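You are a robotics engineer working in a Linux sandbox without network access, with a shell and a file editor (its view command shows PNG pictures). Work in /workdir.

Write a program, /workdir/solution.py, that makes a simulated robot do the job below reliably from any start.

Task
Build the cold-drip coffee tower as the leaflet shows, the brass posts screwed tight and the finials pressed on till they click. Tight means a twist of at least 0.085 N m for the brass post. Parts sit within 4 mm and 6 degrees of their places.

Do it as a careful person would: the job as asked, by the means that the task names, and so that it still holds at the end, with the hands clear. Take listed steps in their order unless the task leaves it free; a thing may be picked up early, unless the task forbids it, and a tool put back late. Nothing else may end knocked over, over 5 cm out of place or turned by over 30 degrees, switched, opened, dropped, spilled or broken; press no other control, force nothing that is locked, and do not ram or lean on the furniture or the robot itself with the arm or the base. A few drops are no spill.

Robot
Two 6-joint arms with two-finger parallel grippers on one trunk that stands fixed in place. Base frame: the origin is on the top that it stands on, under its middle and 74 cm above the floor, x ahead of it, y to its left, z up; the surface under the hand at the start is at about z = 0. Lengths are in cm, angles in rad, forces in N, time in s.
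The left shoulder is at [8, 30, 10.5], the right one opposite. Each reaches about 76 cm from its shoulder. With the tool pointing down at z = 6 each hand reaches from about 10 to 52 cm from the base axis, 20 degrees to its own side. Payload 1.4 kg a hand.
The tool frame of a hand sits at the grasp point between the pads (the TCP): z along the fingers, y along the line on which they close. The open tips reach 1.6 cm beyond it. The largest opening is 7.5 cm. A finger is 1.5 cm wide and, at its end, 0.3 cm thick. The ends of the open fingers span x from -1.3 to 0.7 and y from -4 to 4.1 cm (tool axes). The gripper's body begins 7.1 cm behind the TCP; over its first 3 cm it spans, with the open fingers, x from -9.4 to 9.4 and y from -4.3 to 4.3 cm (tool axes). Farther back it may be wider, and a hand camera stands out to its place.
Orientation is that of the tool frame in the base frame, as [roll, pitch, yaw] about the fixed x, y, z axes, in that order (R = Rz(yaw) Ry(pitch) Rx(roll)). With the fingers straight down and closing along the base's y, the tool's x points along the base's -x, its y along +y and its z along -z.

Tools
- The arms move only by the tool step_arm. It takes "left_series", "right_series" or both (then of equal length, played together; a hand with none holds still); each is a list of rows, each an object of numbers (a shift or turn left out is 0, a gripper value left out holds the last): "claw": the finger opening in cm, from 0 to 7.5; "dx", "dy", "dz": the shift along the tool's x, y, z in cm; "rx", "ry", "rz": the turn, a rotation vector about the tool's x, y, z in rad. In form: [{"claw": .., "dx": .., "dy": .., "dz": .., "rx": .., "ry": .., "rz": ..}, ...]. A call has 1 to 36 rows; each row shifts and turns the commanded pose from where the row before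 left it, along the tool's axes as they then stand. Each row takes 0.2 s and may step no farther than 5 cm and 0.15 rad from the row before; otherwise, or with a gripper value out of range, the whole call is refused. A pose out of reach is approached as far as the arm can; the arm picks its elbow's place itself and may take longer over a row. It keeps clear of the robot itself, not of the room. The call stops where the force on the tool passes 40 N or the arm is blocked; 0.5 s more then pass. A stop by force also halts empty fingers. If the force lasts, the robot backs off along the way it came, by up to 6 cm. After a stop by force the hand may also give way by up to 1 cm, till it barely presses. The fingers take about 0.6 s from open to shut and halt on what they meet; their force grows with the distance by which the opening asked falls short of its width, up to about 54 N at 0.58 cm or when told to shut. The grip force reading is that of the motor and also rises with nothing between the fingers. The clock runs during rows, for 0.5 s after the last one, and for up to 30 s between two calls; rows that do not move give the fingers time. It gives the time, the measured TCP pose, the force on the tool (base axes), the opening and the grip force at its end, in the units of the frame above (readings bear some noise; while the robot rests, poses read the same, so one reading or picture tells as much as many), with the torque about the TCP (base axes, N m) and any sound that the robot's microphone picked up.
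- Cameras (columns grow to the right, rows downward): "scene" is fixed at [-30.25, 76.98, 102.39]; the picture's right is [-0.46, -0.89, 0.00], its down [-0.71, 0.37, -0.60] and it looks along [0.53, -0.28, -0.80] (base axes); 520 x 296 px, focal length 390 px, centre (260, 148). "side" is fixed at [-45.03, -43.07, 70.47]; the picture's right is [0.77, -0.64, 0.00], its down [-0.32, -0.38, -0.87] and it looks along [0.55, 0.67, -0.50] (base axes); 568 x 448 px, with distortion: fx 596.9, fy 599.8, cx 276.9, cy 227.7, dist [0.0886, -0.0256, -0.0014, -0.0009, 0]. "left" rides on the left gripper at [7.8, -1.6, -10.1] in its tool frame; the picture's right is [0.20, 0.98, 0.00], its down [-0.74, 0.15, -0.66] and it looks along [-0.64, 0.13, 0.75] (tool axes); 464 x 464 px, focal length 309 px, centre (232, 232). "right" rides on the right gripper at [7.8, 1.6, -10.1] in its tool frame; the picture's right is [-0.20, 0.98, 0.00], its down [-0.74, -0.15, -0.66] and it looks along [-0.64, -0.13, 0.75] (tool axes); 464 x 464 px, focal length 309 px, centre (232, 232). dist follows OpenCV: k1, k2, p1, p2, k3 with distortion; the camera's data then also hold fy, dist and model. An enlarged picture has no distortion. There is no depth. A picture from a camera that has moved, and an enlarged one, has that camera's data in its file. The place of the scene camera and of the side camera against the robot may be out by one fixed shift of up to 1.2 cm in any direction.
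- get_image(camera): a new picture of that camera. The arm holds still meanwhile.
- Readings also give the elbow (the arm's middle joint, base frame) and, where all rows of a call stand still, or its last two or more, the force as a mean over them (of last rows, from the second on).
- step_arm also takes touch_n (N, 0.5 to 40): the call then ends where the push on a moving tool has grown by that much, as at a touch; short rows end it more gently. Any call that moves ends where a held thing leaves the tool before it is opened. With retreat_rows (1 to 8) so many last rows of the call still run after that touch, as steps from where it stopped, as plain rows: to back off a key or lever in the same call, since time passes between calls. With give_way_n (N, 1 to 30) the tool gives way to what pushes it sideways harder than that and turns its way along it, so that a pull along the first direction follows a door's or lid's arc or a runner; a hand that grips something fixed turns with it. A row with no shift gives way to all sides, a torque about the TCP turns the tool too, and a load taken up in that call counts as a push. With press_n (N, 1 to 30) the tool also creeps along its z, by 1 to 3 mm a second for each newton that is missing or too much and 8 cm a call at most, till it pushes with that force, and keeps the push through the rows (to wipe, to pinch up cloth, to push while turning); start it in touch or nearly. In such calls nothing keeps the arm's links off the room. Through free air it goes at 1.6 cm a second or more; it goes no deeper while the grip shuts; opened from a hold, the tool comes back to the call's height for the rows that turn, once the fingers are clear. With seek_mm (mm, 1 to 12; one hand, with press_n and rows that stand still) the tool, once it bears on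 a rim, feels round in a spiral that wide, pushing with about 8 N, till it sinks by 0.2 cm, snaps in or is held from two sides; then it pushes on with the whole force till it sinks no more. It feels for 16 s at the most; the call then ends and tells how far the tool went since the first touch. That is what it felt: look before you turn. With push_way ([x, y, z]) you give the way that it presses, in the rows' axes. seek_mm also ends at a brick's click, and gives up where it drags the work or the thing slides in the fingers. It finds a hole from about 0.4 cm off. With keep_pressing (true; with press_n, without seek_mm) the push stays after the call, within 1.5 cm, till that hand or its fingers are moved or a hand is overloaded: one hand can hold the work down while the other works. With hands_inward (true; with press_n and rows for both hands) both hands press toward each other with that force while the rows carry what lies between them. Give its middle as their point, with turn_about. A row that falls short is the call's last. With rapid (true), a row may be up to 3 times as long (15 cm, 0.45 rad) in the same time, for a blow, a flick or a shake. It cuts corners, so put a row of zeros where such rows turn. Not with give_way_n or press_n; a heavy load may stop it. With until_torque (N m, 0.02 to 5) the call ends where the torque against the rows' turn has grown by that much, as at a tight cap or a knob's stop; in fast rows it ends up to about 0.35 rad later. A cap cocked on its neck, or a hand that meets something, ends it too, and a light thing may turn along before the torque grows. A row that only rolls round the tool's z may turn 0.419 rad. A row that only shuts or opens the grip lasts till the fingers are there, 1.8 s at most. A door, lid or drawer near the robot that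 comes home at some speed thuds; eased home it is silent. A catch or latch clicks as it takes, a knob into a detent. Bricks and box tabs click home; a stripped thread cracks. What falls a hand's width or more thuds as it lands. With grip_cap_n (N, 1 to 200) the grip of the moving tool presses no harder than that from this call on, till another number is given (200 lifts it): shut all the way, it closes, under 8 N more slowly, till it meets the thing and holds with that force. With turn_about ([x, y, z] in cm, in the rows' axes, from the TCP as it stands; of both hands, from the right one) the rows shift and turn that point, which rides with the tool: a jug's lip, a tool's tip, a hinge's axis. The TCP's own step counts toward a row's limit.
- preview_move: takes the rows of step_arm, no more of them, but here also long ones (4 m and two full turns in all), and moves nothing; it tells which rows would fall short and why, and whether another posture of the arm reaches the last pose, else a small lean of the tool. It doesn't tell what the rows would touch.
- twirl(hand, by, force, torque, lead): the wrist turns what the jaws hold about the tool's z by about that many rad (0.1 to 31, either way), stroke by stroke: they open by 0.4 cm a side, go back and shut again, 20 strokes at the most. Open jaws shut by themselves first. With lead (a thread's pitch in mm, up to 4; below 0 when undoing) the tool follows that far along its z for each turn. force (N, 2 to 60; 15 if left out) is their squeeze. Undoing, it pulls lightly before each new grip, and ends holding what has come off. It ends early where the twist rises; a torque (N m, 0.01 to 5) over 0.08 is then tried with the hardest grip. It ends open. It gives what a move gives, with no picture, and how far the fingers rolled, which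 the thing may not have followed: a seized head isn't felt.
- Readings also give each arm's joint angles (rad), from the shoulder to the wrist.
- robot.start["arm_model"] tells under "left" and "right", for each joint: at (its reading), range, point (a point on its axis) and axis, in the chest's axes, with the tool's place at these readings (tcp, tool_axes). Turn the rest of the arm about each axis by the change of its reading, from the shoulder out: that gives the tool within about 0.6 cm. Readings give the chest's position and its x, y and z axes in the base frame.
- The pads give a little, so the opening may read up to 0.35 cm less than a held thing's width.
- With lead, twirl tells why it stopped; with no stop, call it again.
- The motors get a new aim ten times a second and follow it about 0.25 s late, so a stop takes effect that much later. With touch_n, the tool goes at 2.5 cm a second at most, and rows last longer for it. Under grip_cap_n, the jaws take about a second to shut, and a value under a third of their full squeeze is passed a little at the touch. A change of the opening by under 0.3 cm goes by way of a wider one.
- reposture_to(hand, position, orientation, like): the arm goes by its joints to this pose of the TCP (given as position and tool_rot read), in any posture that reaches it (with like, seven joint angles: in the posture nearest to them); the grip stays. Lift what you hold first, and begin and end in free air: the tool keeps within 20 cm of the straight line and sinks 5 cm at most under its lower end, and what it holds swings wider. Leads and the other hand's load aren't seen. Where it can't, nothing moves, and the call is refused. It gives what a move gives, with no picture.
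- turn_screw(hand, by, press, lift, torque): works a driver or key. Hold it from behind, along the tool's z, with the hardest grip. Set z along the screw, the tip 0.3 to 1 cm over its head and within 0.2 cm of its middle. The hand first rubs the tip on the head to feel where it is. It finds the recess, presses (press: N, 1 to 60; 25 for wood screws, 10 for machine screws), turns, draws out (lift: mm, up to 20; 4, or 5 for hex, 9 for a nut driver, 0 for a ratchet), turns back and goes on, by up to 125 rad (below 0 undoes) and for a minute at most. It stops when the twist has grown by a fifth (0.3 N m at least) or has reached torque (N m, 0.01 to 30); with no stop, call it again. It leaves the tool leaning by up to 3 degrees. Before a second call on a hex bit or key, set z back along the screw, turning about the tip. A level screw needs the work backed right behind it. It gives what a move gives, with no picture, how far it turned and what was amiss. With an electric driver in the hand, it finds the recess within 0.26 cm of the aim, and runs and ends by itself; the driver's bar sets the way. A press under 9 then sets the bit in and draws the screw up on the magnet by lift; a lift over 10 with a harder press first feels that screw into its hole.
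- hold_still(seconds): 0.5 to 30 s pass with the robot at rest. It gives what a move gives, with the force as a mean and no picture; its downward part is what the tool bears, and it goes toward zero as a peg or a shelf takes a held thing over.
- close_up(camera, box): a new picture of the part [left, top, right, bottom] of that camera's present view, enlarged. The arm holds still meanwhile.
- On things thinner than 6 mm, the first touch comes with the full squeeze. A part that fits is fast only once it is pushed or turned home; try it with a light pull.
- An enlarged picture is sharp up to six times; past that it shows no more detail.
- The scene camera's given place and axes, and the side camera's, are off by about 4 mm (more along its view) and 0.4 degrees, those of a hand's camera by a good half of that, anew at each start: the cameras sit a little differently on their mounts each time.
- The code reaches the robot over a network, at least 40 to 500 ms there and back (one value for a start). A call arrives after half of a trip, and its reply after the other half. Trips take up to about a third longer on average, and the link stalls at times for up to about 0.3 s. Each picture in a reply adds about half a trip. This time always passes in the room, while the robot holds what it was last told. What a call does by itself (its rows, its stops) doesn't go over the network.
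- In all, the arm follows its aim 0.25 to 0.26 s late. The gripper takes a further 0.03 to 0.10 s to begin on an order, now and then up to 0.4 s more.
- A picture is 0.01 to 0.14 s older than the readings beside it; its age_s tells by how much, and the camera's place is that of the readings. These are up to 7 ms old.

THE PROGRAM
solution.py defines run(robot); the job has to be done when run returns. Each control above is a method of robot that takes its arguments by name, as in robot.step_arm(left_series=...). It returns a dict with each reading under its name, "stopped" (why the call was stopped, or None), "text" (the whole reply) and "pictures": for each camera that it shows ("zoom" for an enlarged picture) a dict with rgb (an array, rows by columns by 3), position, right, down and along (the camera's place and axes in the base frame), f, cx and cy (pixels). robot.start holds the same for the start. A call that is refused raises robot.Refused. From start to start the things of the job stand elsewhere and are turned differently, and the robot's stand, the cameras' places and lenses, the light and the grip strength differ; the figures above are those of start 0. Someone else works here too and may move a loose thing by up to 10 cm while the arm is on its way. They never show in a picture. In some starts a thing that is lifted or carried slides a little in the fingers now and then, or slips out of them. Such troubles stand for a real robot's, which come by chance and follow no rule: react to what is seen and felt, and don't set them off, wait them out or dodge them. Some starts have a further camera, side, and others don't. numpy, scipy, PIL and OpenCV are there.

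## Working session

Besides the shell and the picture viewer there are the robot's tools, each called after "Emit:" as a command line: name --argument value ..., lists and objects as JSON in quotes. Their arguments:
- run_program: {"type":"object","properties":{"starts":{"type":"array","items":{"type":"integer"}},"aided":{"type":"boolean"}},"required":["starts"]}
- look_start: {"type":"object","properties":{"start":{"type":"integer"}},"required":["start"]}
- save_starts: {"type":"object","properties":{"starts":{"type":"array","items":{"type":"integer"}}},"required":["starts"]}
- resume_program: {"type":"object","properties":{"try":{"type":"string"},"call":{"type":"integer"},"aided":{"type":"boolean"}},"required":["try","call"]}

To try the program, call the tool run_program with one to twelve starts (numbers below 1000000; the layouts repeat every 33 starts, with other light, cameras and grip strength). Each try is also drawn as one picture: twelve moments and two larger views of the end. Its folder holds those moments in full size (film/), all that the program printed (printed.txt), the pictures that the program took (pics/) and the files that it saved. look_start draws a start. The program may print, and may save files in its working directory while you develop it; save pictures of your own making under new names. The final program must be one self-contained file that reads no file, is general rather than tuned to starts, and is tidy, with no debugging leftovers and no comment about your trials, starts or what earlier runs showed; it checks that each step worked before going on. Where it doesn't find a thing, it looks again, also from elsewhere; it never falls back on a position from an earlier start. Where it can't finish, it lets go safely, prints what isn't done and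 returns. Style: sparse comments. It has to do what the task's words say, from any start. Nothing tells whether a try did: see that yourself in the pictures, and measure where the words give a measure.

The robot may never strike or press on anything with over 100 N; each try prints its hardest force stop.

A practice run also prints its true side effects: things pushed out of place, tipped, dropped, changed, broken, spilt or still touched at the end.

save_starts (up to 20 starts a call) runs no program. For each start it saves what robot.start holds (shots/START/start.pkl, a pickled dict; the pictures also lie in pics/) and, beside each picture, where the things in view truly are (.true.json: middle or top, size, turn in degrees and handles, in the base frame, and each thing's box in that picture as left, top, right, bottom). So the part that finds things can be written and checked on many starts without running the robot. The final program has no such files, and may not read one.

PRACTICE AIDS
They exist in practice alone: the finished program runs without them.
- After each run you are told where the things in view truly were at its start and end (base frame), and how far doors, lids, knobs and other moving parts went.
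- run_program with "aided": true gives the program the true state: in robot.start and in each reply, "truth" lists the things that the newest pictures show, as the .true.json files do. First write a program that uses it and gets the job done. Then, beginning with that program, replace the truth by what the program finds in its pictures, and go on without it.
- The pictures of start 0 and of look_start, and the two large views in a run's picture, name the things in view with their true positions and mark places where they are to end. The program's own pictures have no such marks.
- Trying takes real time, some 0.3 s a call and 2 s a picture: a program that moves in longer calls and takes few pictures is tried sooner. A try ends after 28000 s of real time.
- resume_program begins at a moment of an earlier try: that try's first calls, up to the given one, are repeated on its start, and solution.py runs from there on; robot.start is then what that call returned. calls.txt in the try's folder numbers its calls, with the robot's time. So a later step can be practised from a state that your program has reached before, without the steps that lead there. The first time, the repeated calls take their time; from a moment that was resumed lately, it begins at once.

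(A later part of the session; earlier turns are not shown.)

```bash
cd /workdir && cat src/h_job.py
```

```text
# ---------------------------------------------------------------- the job

class Builder(Bench):
    def __init__(self, robot):
        super().__init__(robot)
        self.setbacks = 0

    def whim(self):
        """A random cost, so that what has failed is tried in another way."""
        return 0.4 * self.setbacks * self.rng.random()

    def built(self, kind):
        return [part for part in self.parts if part.kind == kind and part.state == 'built']

    def holder(self):
        return next((arm for arm in self.arms.values() if arm.load), None)

    def loose(self, kind):
        return [part for part in self.parts if part.kind == kind and part.state == 'loose']

    def nearest_arms(self, part):
        return sorted(self.arms.values(), key=lambda arm: norm(arm.foot - part.position()))

    # -------- planning

    def plan(self, sources, seat):
        """The stations at which a hand takes a part and sets it down: at the seat or, if no one grip serves well, on the table."""
        @functools.cache
        def space(arm, place):
            lifted = [place.parent] if place in sources else [source.parent for source in sources if source.parent.way or fallen]
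            return self.space(arm, lifted, True, 0.05)

        @functools.cache
        def choices(hand, place):
            arm, (_, grip) = hands[hand]
            yaw = yaw_of((place.parent if place in sources else self.base).pose())
            return stations(space(arm, place), place, grip, yaw + HEADINGS, self.whim)

        def leg(origins, goal):
            options = []
            for hand, (_, (lean, _)) in enumerate(hands):
                extra = 0.5 * ((lean - 22 * DEG) / (25 * DEG)) ** 2 + self.whim()
                for origin in [origin for origin in origins if (fallen or choices(hand, goal)) and choices(hand, origin)]:
                    turns = len(HEADINGS) // 3 if seat.kind == 'deck' and origin.parent and goal.parent else 1
                    options += [(extra, *[[station for k, station in choices(hand, place).items() if k % turns == turn]
                                          for place in (origin, goal)]) for turn in range(turns)]
            return best_pair(options)

        def tight(route):
            return sum(station.tight() for station in route) if route else 9

        def upright():
            best = leg(sources, seat)
            if tight(best) and not (best and seat.kind == 'valve'):
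                ends = [best_of([s for hand in range(len(hands)) for place in places for s in choices(hand, place).values()])
                        for places in (sources, [seat])]
                for place in self.free_places(seat.kind, arms) if all(ends) else []:
                    if tight(best) > tight(ends) and (first := leg(sources, place)) and (second := leg([place], seat)):
                        best = min(best, first + second, key=tight)
            return best

        def raising():
            goals = [seat] if seat.kind == 'valve' else self.standing_places(seat.kind, arms, 6)
            for goal in goals:
                if route := leg(sources, goal):
                    return route
            for place in self.lying_places(seat.kind, arms):
                if (route := leg(sources, place)) and any(leg([place], goal) for goal in goals):
                    return route
            return None

        arms, fallen = self.nearest_arms(sources[0].parent), sources[0].tilt > 0
        hands = list(itertools.product(arms, lying_grips(seat.kind) if fallen else grips_of(seat.kind)))
        route = raising() if fallen else upright()
        if not route:
            self.daring = min(self.daring + 1, 4)
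            raise Trouble(f'no way to carry the {seat.kind}')
        return route[:2]

    def free_spots(self, radius, arms):
        """Spots of the table that are clear within that radius, those first that suit these arms best."""
        space = self.space(arms[0], alone=True)
        spots = SPOTS[REACHED] * [1, 1, 0]
        room = np.array([(norm((space.points - spot)[:, :2], axis=1) - space.radii)[space.points[:, 2] < 20].min() for spot in spots])
        inside = (spots[:, :2] @ space.fence[:, :2].T + space.fence[:, 2]).max(1) < 2 - radius
        cost = sum(((norm((spots - arm.foot)[:, :2], axis=1) - 30) / 12) ** 2 for arm in arms) - np.minimum(room - radius, 7) / 2
        return [spots[k] for k in np.argsort(cost) if inside[k] and room[k] > radius + 2][:14]

    def free_places(self, kind, arms, tilt=0.0):
        return [Place(kind, None, spot, open_way(kind, 0, 0.3), tilt) for spot in self.free_spots(RADIUS[kind], arms)]

    def standing_places(self, kind, arms, count):
        """Where a part can be stood up. A squat one rights itself from a tilt."""
        tilts = np.array([0, 12, 25, 35] if kind == 'filter' else [0, 12, 25] if kind == 'finial' else [0]) * DEG
        return [place for tilt in tilts for arm in arms for place in self.free_places(kind, [arm], tilt)[:count]]

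    def lying_places(self, kind, arms):
        spots = [spot for arm in arms for spot in self.free_spots(max(HEIGHT[kind] / 2, RADIUS[kind]), [arm])[:6]]
        return [Place(kind, None, spot - rz(yaw) @ (HEIGHT[kind] / 2, 0, 0), open_way(kind, 0, 0.3), LYING[kind], yaw)
                for spot in spots for yaw in HEADINGS[::5]]

    def access(self, part, coming=()):
        """0 if a hand can take the part well with these further points in the way, 1 if barely, 2 if not at all."""
        place, grade = place_of(part), 2
        spaces = [self.space(arm, [part], True, 0.05, coming) for arm in self.nearest_arms(part)]
        for (_, grip), space in itertools.product(sorted(grips_of(part.kind), key=lambda grip: abs(grip[0] - 28 * DEG)), spaces):
            if best := best_of(stations(space, place, grip, HEADINGS[::2], float).values()):
                grade = int(best.tight())
            if grade == 0:
                break
        return grade

    def plan_delivery(self, arm, place):
        grip, yaw = inverse(arm.load.relative()), yaw_of(self.base.pose())
        headings = yaw + (heading_of(grip) + np.arange(3) * 120 * DEG if place.kind == 'deck' and place.parent else HEADINGS)
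        return best_of(stations(self.space(arm, alone=True, spare=0.03), place, grip, headings, self.whim).values())

    # -------- taking

    def approach(self, station, postures=()):
        """Takes the hand over the station, with the other arm out of the way of these postures too."""
        arm = station.arm
        postures = [*np.linspace(arm.q, station.top, 4), station.way[0][1], *postures]
        self.make_way(self.other(arm), np.vstack([station.space.body(q) for q in postures]))
        self.go(arm, station.top, None if arm.load else station.place.opening)

    def rise(self, station):
        """Lifts the hand out of the column over a place."""
        arm, place = station.arm, station.place
        done = place.floor + (arm.pose() - station.poses[0])[2, 3]
        pivot = station.point + UP * done
        space = self.space(arm, spare=0.0)
        for top in np.arange(place.top - done, 0.3, -1.0):
            way = space.column(arm.pose(), pivot, np.linspace(0, top, int(top) + 2)[1:], place.plumb - done - 0.3)
            if way:
                self.follow(arm, [pose for pose, _ in way], step=2.0)
                return

    def reach_round(self, planned, postures=()):
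        """Brings the open fingers round the part, and makes sure on the way that it is still where it was thought."""
        arm, kind, part = planned.arm, planned.place.kind, planned.place.parent
        over = apply(part.pose(), SURFACE[kind])[:, 2].max() - apply(planned.poses[0], TIPS)[:, 2].min() + 1.0
        height = planned.place.top + 0.1
        self.approach(planned, postures)
        try:
            for stop in [over, -1] if planned.place.top > over + 2.5 else [-1]:
                self.look(arm)
                if not part.matched:
                    self.doubt(part)
                    raise Trouble(f'the {kind} is not where it was')
                place = place_of(part) if planned.place.tilt else planned.place
                station = Station(self.space(arm, [part], spare=0.015), place, planned.heading, planned.grip)
                if (part.kind != kind or part.fallen() != (planned.place.tilt > 0) or norm(station.point - planned.point) > 1.5
                        or station.rooms.min() < -0.1):
                    raise Trouble(f'the {kind} has to be taken in another way')
                poses = [station.pose_at(h) for h in [*station.heights[::-1], stop] if max(stop, 0) <= h < height]
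                self.follow(arm, poses, step=1.8, rest=1)
                if norm((arm.pose() - poses[-1])[:3, 3]) > 0.3:
                    self.follow(arm, poses[-1:], rest=1)
                height = stop
        except Trouble:
            self.rise(planned)
            raise

    def take(self, station):
        arm, place, part = station.arm, station.place, station.place.parent
        self.reach_round(station)
        self.claw(arm, 0, 25 if part.kind in GLASSES else 200)
        if not -0.5 < arm.width - GRIPS[part.kind][1] < 0.35:
            self.claw(arm, place.opening)
            self.rise(station)
            self.doubt(part)
            raise Trouble(f'the fingers missed the {part.kind}')
        if part.kind == 'deck' and 1 < part.position()[2] < 2:
            self.rests.append(np.c_[part.position()[:2] + np.vstack([circle(r, 12) for r in (1.5, 3.5, 5.5)]), np.ones(36)])
            part.homes = [Place(part.kind, None, part.position(), place.way)]
        self.in_rack.pop(part, None)
        part.attach(arm)
        part.loosen([0.07, 0.3, 0.07, 1 * DEG, 1 * DEG, 1 * DEG], at(PINCH))
        middle = apply(part.relative(), station.grip[:3, 3] * [0, 0, 1])
        if part.kind != 'deck':
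            self.est.measure(part.motion_against(arm, arm.pose() @ at(middle))[1:2], [-middle[1]], [0.05])
        arm.load, part.state, part.width, part.way, part.handled = part, 'held', arm.width, None, True
        self.rise(station)

    # -------- setting down

    def hold_pose(self, station, height, shift=(0, 0, 0)):
        """The pose of the tool at which its load is at that height over the place, shifted by (x, y, turn)."""
        place, grip, heading = station.place, inverse(station.arm.load.relative()), station.heading
        if place.kind == 'deck' and place.parent:
            heading += wrap(yaw_of(self.base.pose()) - heading + heading_of(grip), 120 * DEG)
        return place.holding(place.point() + rz(heading) @ (*shift[:2], height), heading + shift[2], grip)

    def height_over(self, station):
        """The height of the load over the place, with what the arm bends under a push."""
        return (station.arm.load.position() - station.place.point())[2] + 0.02 * max(station.arm.force[2] - 3, 0)

    def look_closely(self, arm, part, place):
        radius = RADIUS[part.kind] + 1.5
        ring = np.c_[circle(radius, 8), np.zeros(8)]
        return self.look(arm, np.vstack([ring + part.position() + UP * min(HEIGHT[part.kind], 4), ring + place.point()]))

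    def line_up(self, station, height, shift):
        arm, part = station.arm, station.arm.load
        for attempt in range(4):
            self.follow(arm, [self.hold_pose(station, height, shift)], step=1.0, rest=1)
            self.look_closely(arm, part, station.place)
            self.see_load(arm)
            wanted = self.hold_pose(station, height, shift) @ part.relative()
            points = np.c_[BOLTS, np.zeros(3)] if part.kind == 'deck' else np.zeros((1, 3))
            miss = norm((apply(wanted, points) - apply(part.pose(), points))[:, :2], axis=1).max()
            allowed = 0.07 + 0.02 * attempt + 0.04 * (len(points) > 1) if station.place.parent else 0.4
            if miss < allowed and tilt_of(inverse(wanted) @ part.pose()) < 1.5 * DEG:
                return

    def see_load(self, arm):
        if not arm.load.matched:
            arm.load.loosen(SLIDE, at(PINCH))
            self.look(arm)
            if not arm.load.matched:
                raise Trouble(f'the {arm.load.kind} is not seen in the fingers')

    def lower(self, station, floor, shift):
        """Lowers the load in short steps till it bears on something. Tells whether it got down to that height."""
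        arm, goal = station.arm, self.height_over(station)
        while goal > floor - 0.2 and not self.clicked:
            near = any(goal - 1.0 < z < goal + 0.5 for z in station.place.entries + [floor])
            goal = max(goal - (0.35 if near else 0.8), floor - 0.2)
            self.follow(arm, [self.hold_pose(station, goal, shift)], step=0.5, free=False, rest=1)
            if arm.force[2] > TOUCH or self.height_over(station) > goal + LAG:
                break
        return self.clicked or self.height_over(station) < floor + 0.4

    def twist(self, station, shift):
        """Turns the load to and fro while it bears lightly, so that it finds its hole."""
        height = self.height_over(station) - 0.3
        poses = [self.hold_pose(station, height, shift + turn * UP) for turn in (0, -0.1, -0.2, -0.1, 0, 0.1, 0.2, 0.1, 0)]
        self.follow(station.arm, poses, step=1.0, turn=0.08, free=False, rest=1)

    def insert(self, station):
        kind, entries, floor = station.place.kind, station.place.entries, station.place.floor
        for entry, below in zip(entries, [entry + HOVER for entry in entries[1:]] + [floor]):
            for shift in SHIFTS * (1, 1, kind == 'deck') + (BEYOND.get(kind, 0), 0, 0):
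                self.line_up(station, entry + HOVER, shift)
                if self.lower(station, below, shift):
                    break
                if RADIUS[kind] < 1:
                    self.twist(station, shift)
                    if self.lower(station, below, shift):
                        break
                self.look(station.arm)
            else:
                raise Trouble(f'the {kind} does not go in')

    def press_home(self, arm):
        """Pushes the load straight down, harder and harder, till it clicks."""
        for force in range(10, 34, 4):
            if not self.clicked and norm(arm.force) < 28:
                self.play(arm, [pushing(arm.q, arm.frames(), arm.load.position(), force)], step=8, free=False, rest=2)
        if not self.clicked:
            raise Trouble('the finial did not click')

    def bring_down(self, station):
        arm, place = station.arm, station.place
        above = [pose for pose, height in zip(station.poses, station.heights) if height > place.plumb + 0.01]
        self.follow(arm, above[::-1], step=1.8)
        if place.parent:
            self.insert(station)
        else:
            self.line_up(station, HOVER + 0.3, SHIFTS[0])
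            self.lower(station, -0.05, SHIFTS[0])
        if place.kind == 'finial' and place.parent:
            self.press_home(arm)
        if arm.force[2] > TOUCH:
            self.follow(arm, [self.hold_pose(station, self.height_over(station) - 0.05)], step=0.5, free=False, rest=1)

    def set_down(self, station):
        arm, place, part = station.arm, station.place, station.arm.load
        self.approach(station)
        tower = [other for other, line in self.look(arm).items() if other.state == 'built' and len(line.uv) > 30]
        if place.parent and tower and not any(other.matched for other in tower):
            self.find_tower(arm)
            raise Trouble('the tower is not where it was')
        self.see_load(arm)
        station = Station(self.space(arm, spare=0.01), place, station.heading, inverse(part.relative()))
        if station.rooms.min() < -0.1 or place.parent and self.holds_badly(arm):
            raise Trouble(f'the {part.kind} has to be set down in another way')
        self.clicked = False
        try:
            self.bring_down(station)
        except Trouble:
            if not (self.clicked and arm.load):
                self.rise(station)
                raise
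        M = part.pose()
        self.claw(arm, place.opening)
        arm.load, part.state = None, 'loose'
        if place.parent:
            self.base.loosen(spread(0.03, 0, 0, 0.2))
            part.way = place.way
            self.suppose_seated(part, place)
        elif lies(M):
            part.reset(None, frame(M[:3, :3], station.point), spread(1, 0.05, 0.5, 6))
        else:
            part.reset(None, at(place.offset, yaw_of(M)), spread(0.2 + place.tilt, 0.03, 0.3, 1.5))
        part.trusted = part.pose()
        self.rise(station)
        return part

    def holds_badly(self, arm):
        """Tells whether the load has slid so far that it is better taken anew."""
        return apply(inverse(arm.load.relative()), PINCH)[2] > GRIPS[arm.load.kind][0] + 2.1 and arm.load.kind != 'valve'

    def suppose_seated(self, part, place, doubt=1):
        yaw = yaw_of(inverse(place.parent.pose()) @ part.pose())
        part.reset(place.parent, at(place.offset, yaw), doubt * spread(0.15, 0.35, 2.5, 1))

    def find_tower(self, arm):
        self.base.loosen(spread(4, 0, 0, 8))
        for _ in range(3):
            self.look(arm)
            if self.base.matched:
                return
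            self.peek([arm], apply(self.base.pose(), SURFACE['base'][::7]), None, 60)

    def confirm(self, arm, part, place):
        """Checks by sight that a part sits in its place, unless nothing of it can be seen."""
        misses = 0
        for attempt in range(6):
            if attempt:
                self.suppose_seated(part, place, 1 + misses // 2)
                lines = self.peek(self.free_arms(), apply(part.pose(), SURFACE[part.kind][::7]), None, 45)
            else:
                lines = self.look(arm)
            if part in lines:
                miss, tilt = part.relative()[:3, 3] - place.offset, tilt_of(part.relative()) * max(RADIUS[part.kind], 2) ** 0.5
                if lines[part].quality > 0.55 and norm(miss[:2]) < 0.36 and -0.4 < miss[2] < 0.33 and tilt < 5.5 * DEG:
                    return
                misses += 1
            if misses > 3 or misses > 1 and attempt == 5:
                part.state = 'loose'
                if not part.matched:
                    self.lose(part)
                raise Trouble(f'the {part.kind} does not sit in its place')
        self.suppose_seated(part, place)

    def settle(self, part, place, slack_):
        """Takes into the estimate that a part rests in its place."""
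        M = part.relative()
        miss = np.r_[M[:3, 3] - place.offset, np.cross(UP, M[:3, 2])[:2]]
        G = part.motion_against(place.parent, place.parent.pose() @ at(M[:3, 3]))[:5]
        self.est.measure(G, -miss, spread(slack_, 0.05, 0.4, 0)[:5])

    # -------- screwing

    def plan_strokes(self, post):
        """The station from which the post can be turned farthest, and the headings of a stroke."""
        best, least, place = None, np.inf, place_of(post)
        for arm in self.arms.values():
            space, point = self.space(arm, [post], True), place.point()
            for lean in LEANS[(LEANS >= 0) & (LEANS < 0.6)]:
                run, grip, extra = [], grip_of('brass', lean), 1.5 * lean + self.whim() + norm((point - arm.foot)[:2]) / 50
                for heading in bearing(arm.side, point) + np.arange(120, -121, -10) * DEG if extra - 3.6 < least else []:
                    q = space.aim(at(point, heading) @ grip)
                    run = run + [heading] if q is not None and slack(q) > 0.1 and space.clearance(q, place.opening) > 0.8 else []
                    cost = extra - min(len(run) * 10 * DEG, 3.6)
                    if len(run) > 4 and cost < least:
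                        start = best_of([Station(space, place, h, grip, point, 0.3 * (run[0] - h)) for h in run[::2]])
                        if start:
                            best, least = (start, np.array(run)), cost
        if not best:
            raise Trouble('no way to turn the brass post')
        return best

    def tighten(self, post):
        """Turns the post stroke by stroke till it stands firm against a steady twist. Returns the arm that did it."""
        def heading():
            return sweep.mean() + wrap(heading_of(arm.pose()) - sweep.mean())

        def turn_to(goal, sink=0.0, **options):
            headings = np.linspace(heading(), goal, int(abs(goal - heading()) / 0.15) + 2)[1:]
            return self.follow(arm, [at(place.point() - UP * sink, h) @ station.grip for h in headings], 4, 0.135, **options)

        def screw_to(goal, **options):
            """Returns the twist with which the post resists at the end, or infinity if that stopped the hand."""
            before = heading()
            stopped = turn_to(goal, 0.12, free=False, **options)
            post.turned += before - heading()
            return np.inf if stopped else arm.torque[2] + np.cross(arm.position() - place.point(), arm.force)[2] / 100

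        station, sweep = self.plan_strokes(post)
        arm, place, limit, resists, firm = station.arm, station.place, 0.13, False, 0
        self.reach_round(station, [q for h in sweep[::3] if (q := station.space.aim(at(place.point(), h) @ station.grip)) is not None])
        try:
            for _ in range(int(45 / np.ptp(sweep)) + 6):
                if not resists or heading() - sweep[-1] < 0.4:
                    turn_to(min(sweep[0], sweep[-1] + 1.2) if resists else sweep[0])
                self.claw(arm, 0, 200)
                if arm.width < 1.2:
                    raise Trouble('the fingers missed the brass post')
                if resists:  # the joints' friction can also stop a stroke
                    resists = np.median([screw_to(h, rest=2) for h in heading() - 0.05 * np.arange(1, 5)]) > FIRM
                    firm, limit = firm + resists, min(limit + 0.04, 0.25)
                    if resists and post.turned > 17 or firm > 3:
                        return arm
                resists = resists or screw_to(sweep[-1], until_torque=limit) > 0.9 * FIRM
                self.claw(arm, place.opening)
            raise Trouble('the brass post does not get tight')
        finally:
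            if arm.width < place.opening - 0.5:
                self.claw(arm, place.opening)
            turn_to(station.heading)
            self.rise(station)

    # -------- the steps

    def put_aside(self, arm):
        kind = arm.load.kind
        standing_up, laid_down = self.standing_places(kind, [arm], 14), self.lying_places(kind, [arm]) if kind in LYING else []
        for place in laid_down + standing_up if kind == 'valve' else arm.load.homes + standing_up + laid_down:
            if station := self.plan_delivery(arm, place):
                return self.set_down(station)
        raise Trouble(f'no place to put the {kind} down')

    def carry(self, sources, place):
        """Takes a part for the place. Tells whether it is now in the hand; if not, it was set down on the way there."""
        start, end = self.plan(sources, place)
        self.take(start)
        if end.place.parent:
            return True
        self.set_down(self.plan_delivery(start.arm, end.place) or end)
        return False

    def clear_behind(self, seat):
        """Brings parts forward that could not be reached well once the seat is filled."""
        coming = [seat.point() + SURFACE[seat.kind]]
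        for part in self.parts:
            movable = part.state == 'loose' and part.kind != 'valve' and not part.way and not part.fallen()
            if movable and 0 < self.access(part, coming) > self.access(part):
                for place in self.free_places(part.kind, self.nearest_arms(self.base)[:1])[:1]:
                    self.carry([place_of(part)], place)

    def fetch(self, seat):
        """Gets a part for the seat into a hand that can set it there."""
        for _ in range(5):
            self.search(lambda: not any(part.lost() and part.kind == seat.kind for part in self.parts), 10)
            if not self.search(lambda: self.loose(seat.kind)):
                raise Trouble(f'the {seat.kind} is not found')
            parts = self.loose(seat.kind)
            parts = [part for part in parts if part.way] or [part for part in parts if part.fallen()][:1] or parts
            if self.carry([place_of(part) for part in parts], seat):
                return
        raise Trouble(f'no way to carry the {seat.kind}')

    def bring(self, seat):
        """Sets a part of the right kind on the seat. Returns it and the arm that did it."""
        if self.holder() and self.holder().load.kind != seat.kind:
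            self.put_aside(self.holder())
        if not self.holder():
            if self.setbacks < 4:
                self.clear_behind(seat)
            self.fetch(seat)
        arm = self.holder()
        station = self.plan_delivery(arm, seat)
        if not station or self.holds_badly(arm) or self.setbacks % 4 == 3 and seat.kind != 'valve':
            self.put_aside(arm)
            raise Trouble(f'the {seat.kind} has to be taken anew')
        part = self.set_down(station)
        part.state = 'built'
        return part, arm

    def fit(self, seat):
        """Carries out one step of the leaflet, with new attempts where something goes wrong."""
        self.setbacks, self.daring, part = 0, 0, None
        while True:
            try:
                if not part or part.state != 'built':
                    part, arm = self.bring(seat)
                if part.kind != 'finial' and part.turned < 6:
                    self.confirm(arm, part, seat)
                if part.kind != 'brass':
                    return self.settle(part, seat, 0.1)
                part.reset(self.base, at(seat.offset), spread(0.05, 0.2, 1, 0))
                arm = self.tighten(part)
                part.reset(self.base, at(seat.offset - UP * THREAD), spread(0.02, 0.05, 0.4, 0))
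                self.base.loosen(spread(0.1, 0, 0, 1))
                return self.look(arm)
            except Trouble as trouble:
                self.setbacks += 1
                if self.setbacks > 15:
                    raise
                print(f'{trouble}; trying again')

    def seat_for(self, kind):
        """The next free seat for that kind of part."""
        if kind == 'brass':
            seats = [Place(kind, self.base, (*xy, 2.4 + THREAD)) for xy in BOLTS]
        elif kind == 'deck':
            seats = [Place(kind, self.base, (0, 0, 21.4 if self.built(kind) else 11.6))]
        else:
            below, z = RESTS_ON[kind]
            parents = sorted(self.built(below), key=lambda part: -part.position()[2])
            seats = [Place(kind, parent, (0, 0, z)) for parent in (parents if kind in ('black', 'finial') else parents[:1])]
        seats = [seat for seat in seats if all(norm(part.position() - seat.point()) > 2 for part in self.built(kind))]
        return max(seats, key=lambda seat: norm((seat.point() - self.nearest_arms(self.base)[0].foot)[:2]))

    def find_studs(self):
        for _ in range(6):
            if self.base.sharpest < 0.11:
                self.base.state = 'built'
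                return
            if not self.search(lambda: self.base.state != 'missing'):
                break
            self.peek(self.arms.values(), np.c_[circle(6, 6), np.zeros(6)] + self.base.middle(), None, 36)
        raise Trouble('the studs of the base are not seen')

    def leave(self):
        """Lets go of whatever is held and takes both hands away from the tower."""
        for arm in self.arms.values():
            with contextlib.suppress(Trouble):
                if arm.load:
                    self.put_aside(arm)
            with contextlib.suppress(Trouble):
                self.make_way(arm, self.base.position() + np.array([(*p, z) for p in circle(8, 12) for z in range(0, 33, 4)]))


RESTS_ON = {
    'beaker': ('base', 1.25), 'collar': ('beaker', 6.7), 'narrow': ('deck', -0.55), 'filter': ('narrow', 1.8),
    'spreader': ('narrow', 5.9), 'black': ('brass', 10.2), 'finial': ('black', 9.8), 'wide': ('deck', -0.62),
    'valve': ('wide', 0.3), 'lid': ('wide', 6.5),
}
LEAFLET = [*['brass'] * 3, 'beaker', 'collar', 'deck', 'narrow', 'filter', 'spreader', *['black'] * 3, 'deck', *['finial'] * 3,
           'wide', 'valve', 'lid']


def run(robot):
    builder, steps = Builder(robot), list(LEAFLET)
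    try:
        builder.survey()
        builder.find_studs()
        while steps:
            builder.fit(builder.seat_for(steps[0]))
            steps.pop(0)
    except (Trouble, robot.Refused) as trouble:
        print(f'Stopped: {trouble}. Not done: {", ".join(steps)}.')
    builder.leave()
```

```bash
cd /workdir && sed -n 283,325p src/f_bench.py; cat src/c_arm.py; cat dev/mk.py; cat dev/wrap.py
```

```text
        coarseness = {part: norm(part.middle() - eye) / picture.focal[0] for part in known}
        if name in SIDES and self.arms[name].load:
            self.notice_slide(picture, self.arms[name].load, blocks)
        before, sure = (est.x.copy(), est.P.copy()), self.sure_of(picture.camera)
        lines = track(est, [(picture, part) for part in known if coarseness[part] < 0.3], known, blocks)
        if wary and sure and sum(len(line.uv) * np.sign(0.42 - line.quality) for line in lines if line.part.state != 'held') > 15:
            est.x, est.P = before
            return None
        plain, rejected = [line for line in lines if len(line.uv) > 0.7 * line.whole], False
        if not sure and sum(line.quality > 0.6 for line in lines) < max(2, 0.5 * len(plain)):
            est.x, est.P = before
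            rejected = len(known) > 2
        for part in self.parts:
            part.matched = not rejected and any(line.part is part and line.quality >= part.least() for line in lines)
        if rejected:
            return {}
        for line in lines:
            if line.quality > line.part.least() + 0.13 and line.part.ray is not None and norm(unit(line.ray) - line.part.ray) > 0.2:
                self.trust(line.part)
            elif line.part.matched and line.part.ray is None:
                line.part.trusted = line.part.pose()
        for line in plain:
            if line.part.state == 'loose' and coarseness[line.part] < 0.2:
                line.part.doubts = 0 if line.part.matched else line.part.doubts + 1
        if any(part.matched for part in self.in_rack):
            for part in self.in_rack:
                part.doubts = 0
        wanted = [part for part in self.parts if part.state == 'missing' or any(line.part is part for line in plain) and part.doubts]
        if wanted:
            self.discover(name, picture, wanted, blocks)
        for part in self.known():
            if part.state == 'loose' and part.doubts > 1:
                self.lose(part)
            elif part.state == 'loose' and part.matched and (part.kind in ALIKE or part.kind in BOLTED) and not part.fallen():
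                self.identify(picture, part, blocks)
        return {line.part: line for line in lines}

    def notice_slide(self, picture, part, blocks):
        """Lets a held part have slid in the fingers if that fits the picture better."""
        def suppose(move, share):
            self.est.x, self.est.P, part.local = x.copy(), P.copy(), move @ local
            part.loosen(share * SLIDE, at(PINCH))



# ---------------------------------------------------------------- the robot

FRICTION = np.array([1.5, 2.2, 2.7, 8.8, 8.0, 8.7]) * 1e-3
STIFFNESS = np.array([300, 300, 450, 15, 17, 9]) * 100.0
BACKLASH = np.array([2.5e-3, 0, 0, 0, 0, 0])
SLOP = spread(0.045, 0.045, 0.13, 0.13)
# joint offsets, shift and tilt of the foot, and the bend of four joints under the hand's weight
ARM_MEAN = np.r_[np.zeros(10), -0.014, 2.4e-4, 0, 3e-4, 3e-4]
ARM_SIGMA = np.r_[0.012, 0.012, 0.02, 0.055, 0.035, 0.035, 2, 2, 2, 0.003, 0.005, 1e-4, 1e-4, 3e-4, 4e-4]


def levers(frames):
    return np.r_[-UP, np.cross(apply(frames[6], (-4.4, 0, -9)), -UP)] @ joint_twists(frames)


def pushing(q, frames, point, force):
    """The angles to ask for so that the soft joints, standing at q, push that point straight down with that force."""
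    return q - force * np.r_[UP, np.cross(point, UP)] @ joint_twists(frames) / STIFFNESS


class Arm:
    """An arm: its readings, its command and the errors that lie between the readings and its true pose."""

    def __init__(self, est, side, reply):
        self.est, self.side, self.foot = est, side, foot_of(side)
        self.block, self.slop = est.grow(ARM_SIGMA), est.grow(SLOP)
        self.q, self.play, self.load = joints_for(side, hand_pose((40, 29.7 * SIDES[side], 13), 0, 0)), 0.0, None
        self.refused = []  # postures at which the robot would not go on, for fear of meeting itself
        home = links(side, self.q)[6]
        est.measure((adjoint(at(-home[:3, 3])) @ self.jacobian())[:3], home[:3, 3] - self.position(), [0.2] * 3)
        self.read(reply)
        self.lose_command()

    def read(self, reply):
        side, s = self.side, SIDES[self.side]
        self.reading = frame(Rotation.from_euler('xyz', reply[side + '_tool_rot']).as_matrix(), reply[side + '_position'])
        a = reply[side + '_joint angles']
        q = np.array([-s * a[0], a[1], a[3] - np.pi / 2, a[4], s * (a[5] - np.pi / 2), -s * a[6]])
        other = joints_for(side, self.reading)
        if other is not None and norm(other - q) < 0.02:
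            q = (q + other) / 2
        moved = norm(q - self.q)
        if moved > 1e-3:
            keep = 0.65 * np.exp(-moved / 0.5)
            self.est.fade(self.slop, keep, SLOP * np.sqrt(1 - keep ** 2))
        self.play = np.clip(self.play + (q - self.q)[0] / BACKLASH[0], -1, 1)
        self.q, self.width = q, reply[side + '_width']
        self.force, self.torque = np.array(reply[side + '_contact_force']), np.array(reply[side + '_wrist_torque'])

    def errors(self, frames):
        """The true frame of the foot, and how far the joints stand from their readings."""
        x = self.est.x[self.block] + ARM_MEAN
        return at(x[6:9]) @ about(self.foot, (x[9], x[10], 0)), x[:6] + np.r_[0, x[11:], 0] * levers(frames)

    def frames(self):
        stand, offsets = self.errors(links(self.side, self.q))
        return [stand @ M for M in links(self.side, self.q + offsets - BACKLASH * self.play)]

    def slop_frame(self):
        x = self.est.x[self.slop]
        return frame(rot(x[3:]), x[:3])

    def pose(self):
        return self.frames()[6] @ self.slop_frame()

    def position(self):
        return self.pose()[:3, 3]

    def jacobian(self):
        frames, J = self.frames(), np.zeros((6, len(self.est.x)))
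        twists = joint_twists(frames)
        J[:, self.block] = np.c_[twists, adjoint(at(self.foot))[:, :5], (twists * levers(frames))[:, 1:5]]
        J[:, self.slop] = adjoint(frames[6])
        return J

    def aim(self, M):
        """The readings at which the tool truly lies at M, or None."""
        stand, offsets = self.errors(links(self.side, self.q))
        q = joints_for(self.side, inverse(stand) @ M @ inverse(self.slop_frame()))
        return None if q is None else q - self.errors(links(self.side, q))[1]

    def rows(self, path):
        """The rows that lead through these joint angles, with each joint led by its friction and backlash."""
        rows, way, play, last = [], np.zeros(6), self.play, self.q - BACKLASH * self.play
        for q in path:
            way = np.clip(way + (q - last) / 2e-3, -1, 1)
            play = np.clip(play + 2 * (q - last)[0] / BACKLASH[0], -1, 1)
            M, last = links(self.side, q + FRICTION * way + BACKLASH * play)[6], q
            D = inverse(self.command) @ M
            pieces = int(max(norm(D[:3, 3]) / 4.9, norm(rotvec(D[:3, :3])) / 0.147)) + 1
            for A, B in itertools.pairwise(between(self.command, M, u) for u in np.linspace(0, 1, pieces + 1)):
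                D = inverse(A) @ B
                rows.append(dict(zip(('dx', 'dy', 'dz', 'rx', 'ry', 'rz'), map(float, np.r_[D[:3, 3], rotvec(D[:3, :3])]))))
            self.command = frame(rot(rotvec(M[:3, :3])), M[:3, 3])
        self.expected = links(self.side, last + BACKLASH * play)[6]
        return rows

    def lose_command(self):
        """After a stop the command lies near the reading."""
        self.command, self.free_moves = self.reading, 0

    def learn_command(self):
        """A free move that ends off its aim tells where the command really lies."""
        self.free_moves = 1 if norm((self.reading - self.expected)[:3, 3]) > 1 else self.free_moves + 1
        self.command = between(self.command, self.reading @ inverse(self.expected) @ self.command, max(0.8 / self.free_moves, 0.2))

    def blocks(self):
        return arm_blocks(self.side, self.frames(), self.width)


def camera_pose(data):
    u, _, v = np.linalg.svd(np.array([data['right'], data['down'], data['along']]).T)
    return frame(u @ v, data['position'])


def stitched(tiles):
    """One picture from enlarged parts of the same view."""
    scale = [tiles[0]['f'] / tile['f'] for tile in tiles]
    corners = np.array([k * np.array([-t['cx'], -t['cy'], t['rgb'].shape[1] - t['cx'], t['rgb'].shape[0] - t['cy']])
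                        for k, t in zip(scale, tiles)])
    low = corners[:, :2].min(0)
    size = tuple(int(n) for n in corners[:, 2:].max(0) - low)
    rgb, known = np.zeros((size[1], size[0], 3), np.uint8), np.zeros(size[::-1], bool)
    for k, tile, corner in zip(scale, tiles, corners):
        A = np.c_[np.eye(2) * k, corner[:2] - low + (k - 1) / 2]
        covered = cv2.warpAffine(np.ones(tile['rgb'].shape[:2], np.uint8), A, size, flags=cv2.INTER_NEAREST) > 0
        rgb[covered] = cv2.warpAffine(np.ascontiguousarray(tile['rgb']), A, size, borderMode=cv2.BORDER_REPLICATE)[covered]
        known |= covered
    return dict(tiles[0], rgb=rgb, cx=-low[0], cy=-low[1], known=known)
import sys,glob
src=''.join(open(f).read() for f in sorted(glob.glob('/workdir/src/[a-z]_*.py')))
if sys.argv[1:]!=['final']: src+=open('/workdir/dev/wrap.py').read().replace('#CFG#','CFG.update(%s)'%','.join(sys.argv[1:]))
compile(src,'solution.py','exec');open('/workdir/solution.py','w').write(src);print(len(src.split('\n')),'lines')


# ======== development wrapper ========
import pickle, sys, time, traceback, io, os, json
np.set_printoptions(precision=2, suppress=True, linewidth=200)
_G = globals()
CFG = dict(until=99, resume=None, views=True, calls=1000, pics=290, cpu=420); _T0 = [0]
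#CFG#
_NAMES={'tall glass beaker':'beaker','beaker collar':'collar','narrow coffee glass':'narrow','stemmed steel filter':'filter','steel drip spreader':'spreader','wide water glass':'wide','wooden water lid':'lid','brass drip valve':'valve','round deck':'deck','black post':'black','brass post':'brass','brass finial':'finial'}
class _P(pickle.Pickler):
    def persistent_id(s, o):
        if isinstance(o, type) and _G.get(o.__name__) is o and o.__module__ == Bench.__module__: return o.__name__
        if isinstance(o, Spy): return '@robot'
class _U(pickle.Unpickler):
    robot = None
    def persistent_load(s, n): return s.robot if n == '@robot' else _G[n]
def _dump(o, f):
    with open(f, 'wb') as h: _P(h).dump(o)
def _load(f, robot=None):
    u = _U(open(f, 'rb')); u.robot = robot; return u.load()
_LOG = [None]
def log(*a):
    if _LOG[0] is None: _LOG[0] = open('log.txt', 'w', buffering=1)
    _print(*a, file=_LOG[0])
_print = print
def print(*a):
    log('##', *a)
class Spy:
    def __init__(s, robot):
        s.r, s.start, s.Refused, s.n, s.t, s.truth, s.pics = robot, robot.start, robot.Refused, 0, 0, None, 0
    def __getattr__(s, name):
        def f(**kw):
            if s.n > CFG['calls'] or s.pics > CFG['pics'] or time.process_time() - _T0[0] > CFG['cpu']: raise KeyError('dev cap')
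            r = getattr(s.r, name)(**kw); s.n += 1
            if 'time_s' in r: s.t = r['time_s']
            if name in ('get_image', 'close_up'): s.truth = r.get('truth'); s.pics += 1
            else:
                side = 'left' if 'left_series' in kw else 'right'
                extra = [l for l in r["text"].split("\n") if l and "joints allow" not in l and not l.startswith(('right_', 'left_', 'chest', 'time', 'truth'))]
                rows = kw.get(side + '_series', [])
                log(f'   {s.n} t{s.t:.0f} {name[:4]} {side[0]} n{len(rows)}', 'claw %.1f' % rows[0]['claw'] if rows and 'claw' in rows[0] else '', {k: v for k, v in kw.items() if 'series' not in k} or '',
                    r[side + '_position'], 'F', r[side + '_contact_force'], 'Tz', r[side + '_wrist_torque'][2], 'w', r[side + '_width'], r[side + '_finger_force'], r['stopped'] or '', ' | '.join(extra)[:300])
            return r
        return f
def _draw(pic, lines, blocks=()):
    sc = 1.5 if pic.size.max() < 700 else 1
    im = cv2.resize(pic.rgb[:, :, ::-1], None, fx=sc, fy=sc, interpolation=cv2.INTER_CUBIC)
    im = np.ascontiguousarray(np.clip(255 * (np.clip(im, 0, 255) / 255.) ** 0.75, 0, 255).astype(np.uint8))
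    for l in lines:
        for x, y in l.uv: cv2.circle(im, (int((x * sc - .5) * 16), int((y * sc - .5) * 16)), 9, (0, 255, 0) if l.quality > .42 else (0, 0, 255), -1, cv2.LINE_AA, 4)
        cv2.putText(im, '%s %.2f' % (l.part.kind[:5], l.quality), tuple(int(v) for v in np.clip(l.uv.max(0) * sc, 0, im.shape[1] - 70)), 0, 0.4, (255, 255, 0), 1)
    return im
def _true(b, part):
    c = [t for t in b.robot.truth or [] if _NAMES.get(t['name']) == part.kind]
    c = [(norm(np.array(t['centre']) - apply(part.pose(), UP * (HEIGHT[part.kind] if part.kind != 'base' else 0) / 2)), t) for t in c]
    return min(c, key=lambda a: a[0])[1] if c else None
Picture.__getstate__ = lambda s: {k: v for k, v in s.__dict__.items() if k not in ('rgb', 'smooth', 'levels', 'known')}
def _ps(s, d): s.__dict__.update(d); s.known = np.ones(s.size[::-1], bool)
Picture.__setstate__ = _ps
def _pc(s):
    o = Picture.__new__(Picture); o.__dict__.update(s.__dict__); return o
Picture.__copy__ = _pc
_MOVES = []
_rows = Arm.rows
def rows(a, path):
    out = _rows(a, path); a.dbg = (a.q.copy(), np.array(path), joints_for(a.side, a.command)); return out
Arm.rows = rows
_play = Bench.play
def play(b, arm, path, *a, **k):
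    out = _play(b, arm, path, *a, **k)
    _MOVES.append(dict(n=b.robot.n, side=arm.side, q0=arm.dbg[0], path=arm.dbg[1][-4:], cmd=arm.dbg[2], q=arm.q.copy(), F=arm.force, free=k.get('free', True), rest=k.get('rest', 0), stopped=out, load=arm.load and arm.load.kind, play=arm.play, expected=arm.expected, reading=arm.reading, moves=arm.free_moves)); arm.dbg = None
    return out
Bench.play = play
_study = Bench.study
def study(b, name, data, wary=False):
    if CFG['views']:
        os.makedirs('looks', exist_ok=True)
        _dump((b, name, dict(data, rgb=None) if name in SIDES else data, b.robot.pics, b.robot.truth), 'looks/%04d.pkl' % b.robot.n)
    t0 = time.process_time(); out = _study(b, name, data, wary)
    if out is None:
        log(f'   {b.robot.n} look {name} WARY'); return None
    log(f'   {b.robot.n} look {name} f{data["f"]:.0f} cpu{time.process_time() - t0:.1f}', ' '.join('%s%s:%.2f/%d' % (p.kind[:5], p.state[0].upper(), l.quality, 100 * len(l.uv) / l.whole) for p, l in out.items()) or 'REJECTED', 'MISSING' if b.missing() else '', *[p.kind for p in b.missing()])
    for p in out:
        if p.state == 'held' and (t := _true(b, p)): log('      held est-true', p.middle() - t['centre'], 'tilt est %.1f true' % (tilt_of(p.pose()) / DEG), t['tilt'], 'true', t['centre'])
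    if CFG['views']:
        os.makedirs('views', exist_ok=True)
        cv2.imwrite('views/%04d.jpg' % b.robot.n, _draw(Picture(b.cameras[name], data), out.values()), [cv2.IMWRITE_JPEG_QUALITY, 80])
    return out
Bench.study = study
def _say(x):
    if isinstance(x, Station): return 'St(%s %s h%.0f lean%.0f cost%.1f at %s)' % (x.arm.side[0], x.place.kind, wrap(x.heading) / DEG, np.arctan2(levelled(x.grip)[0, 2], -x.grip[2, 2]) / DEG, x.price, x.point) + (' tilt%.0f' % (x.place.tilt / DEG) if x.place.tilt else '')
    if isinstance(x, Place): return 'Place(%s %s)' % (x.kind, x.point())
    if isinstance(x, Part): return 'Part(%s %s tilt %.1f)' % (x.kind, x.position(), tilt_of(x.pose()) / DEG)
    if isinstance(x, Arm): return x.side
    if isinstance(x, (float, np.floating)): return '%.2f' % x
    if isinstance(x, tuple) and isinstance(x[-1], np.ndarray): return _say(x[0]) + str(x[1][[0, -1]] / DEG)
    if isinstance(x, (list, tuple)) and x and isinstance(x[0], Station): return '[%s .. %s]' % (_say(x[0]), _say(x[-1]))
    if isinstance(x, list) and x and isinstance(x[0], Place): return _say(x[0])
    if isinstance(x, (bool, int, str, type(None))) or isinstance(x, np.ndarray) and x.size < 4: return str(x)
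    return ''
def _trace(cls, name, after=None):
    f = getattr(cls, name)
    def g(b, *a, **k):
        t0 = time.process_time()
        if after is not _off: log(f' > {name}', *map(_say, a))
        out = f(b, *a, **k)
        if after: log(f' < {name}', _say(out), after(b, *a), 'cpu%.1f' % (time.process_time() - t0))
        return out
    setattr(cls, name, g)
def _off(b, st, *a):
    p = st.arm.load
    return 'off %s h %.2f tilt %.1f' % (p.position() - st.place.point(), b.height_over(st), tilt_of(p.pose()) / DEG) if p else ''
for _n in ('take', 'set_down', 'tighten', 'put_aside', 'find_tower', 'peek', 'lose', 'press_home', 'carry'): _trace(Builder, _n)
for _n in ('line_up', 'lower', 'twist'): _trace(Builder, _n, _off)
for _n in ('plan', 'plan_strokes'): _trace(Builder, _n, lambda *a: '')
_trace(Builder, 'confirm', lambda b, arm, p, pl, *a: 'miss %s tilt %.1f' % (p.relative()[:3, 3] - pl.offset, tilt_of(p.relative()) / DEG))
_take = Builder.take
_DROP = dict(steps=set(), k=-1)
def take(b, station):
    _take(b, station)
    if _DROP['k'] not in _DROP['steps'] or station.place.kind != LEAFLET[_DROP['k']]: return
    _DROP['steps'].discard(_DROP['k']); arm = station.arm; part = arm.load; rng = np.random.default_rng(b.robot.n)
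    space, load = b.space(arm), (part.kind, part.relative())
    spots = [s for s in b.free_spots(5, [arm]) if s[0] > 17][:8] or b.free_spots(2, [arm])
    for _ in range(3000):
        tilt = rng.uniform(*{'finial': (70, 110), 'filter': (100, 140)}.get(part.kind, (50, 90))) * DEG
        N = at(spots[rng.integers(len(spots))] + UP * rng.uniform(4, 9), rng.uniform(0, 6.3)) @ frame(ry(tilt) @ rz(rng.uniform(0, 6.3))) @ at(-UP * HEIGHT[part.kind] / 2)
        q = space.aim(N @ inverse(load[1]))
        if q is not None and abs((N @ inverse(load[1]))[2, 1]) < 0.5 and space.clearance(q, 7.5, load) > 1.2:
            try: b.go(arm, q); break
            except Trouble: pass
    log('INJECT', part.kind, part.middle(), 'tilt %.0f' % (tilt_of(part.pose()) / DEG))
    b.claw(arm, min(arm.width + 2.5, 7.5)); b.call('hold_still', seconds=1.5)
    load, arm.load = arm.load, None
    way = b.space(arm, spare=0).column(arm.pose(), arm.position(), [3, 7], -1)
    if way: b.follow(arm, [p for p, _ in way])
    b.claw(arm, 0); arm.load = load; b.check_load(arm)
Builder.take = take
def run(robot):
    if CFG.get('drops'):
        S = int(os.getcwd().split('start')[-1].split('_')[0]); rng = np.random.default_rng(S)
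        kinds = rng.choice(CFG.get('kinds') or list(LYING), CFG['drops'], replace=False)
        _DROP['steps'] = {int(rng.choice([i for i, x in enumerate(LEAFLET) if x == k])) for k in kinds}
    spy = Spy(robot); steps = list(LEAFLET); b = None
    try:
        if CFG['resume']:
            S = int(os.getcwd().split('start')[-1].split('_')[0]); run_, k = CFG['resume'][S]
            b, steps, spy.n = _load('/workdir/runs/%03d_start%d/ck%02d.pkl' % (run_, S, k), spy)
        else:
            b = Builder(spy); b.survey(); b.find_studs()
            log('SURVEY', spy.n, 't', spy.t, 'pics', spy.pics, 'cpu %.0f' % time.process_time(), *[_say(p) for p in b.parts], 'yaw %.1f' % (yaw_of(b.base.pose()) / DEG))
        while True:
            k = len(LEAFLET) - len(steps)
            _dump((b, steps, spy.n), 'ck%02d.pkl' % k)
            if not steps or k >= CFG['until']: break
            log(f'STEP {k} {steps[0]} call {spy.n} t {spy.t} cpu {time.process_time():.0f}')
            _DROP['k'] = k; b.fit(b.seat_for(steps[0])); steps.pop(0)
    except (Trouble, robot.Refused) as trouble:
        log(traceback.format_exc()); _print('Stopped:', trouble)
    except Exception:
        log(traceback.format_exc()); _print(traceback.format_exc()[-300:])
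    try:
        if b and CFG['until'] > 20: b.leave()
    except Exception: log(traceback.format_exc())
    try:
        if b and spy.truth:
            T = {(t['name'], *t['centre']): t for c in b.cameras for t in robot.get_image(camera=c)['truth']}.values()
            o = np.round(b.base.position()[:2] * 2 - (0.0, 0)) / 2
            log('TRUE', o, *['%s %+.0f%+.0f z%.1f%s |' % (_NAMES[t['name']][:3], *(10 * (np.array(t['centre'][:2]) - o)), t['centre'][2], ' t%d' % t['tilt'] if t['tilt'] else '') for t in sorted(T, key=lambda t: t['centre'][2]) if t['name'] in _NAMES and norm(t['centre'][:2] - o) < 2])
    except Exception: log(traceback.format_exc())
    pickle.dump(_MOVES, open('moves.pkl', 'wb'))
    log('END', len(LEAFLET) - len(steps), 'calls', spy.n, 't', spy.t, 'cpu %.0f' % time.process_time())
    _print('steps', len(LEAFLET) - len(steps), 'calls', spy.n, 'pics', spy.pics, 'cpu %.0f' % time.process_time())
```

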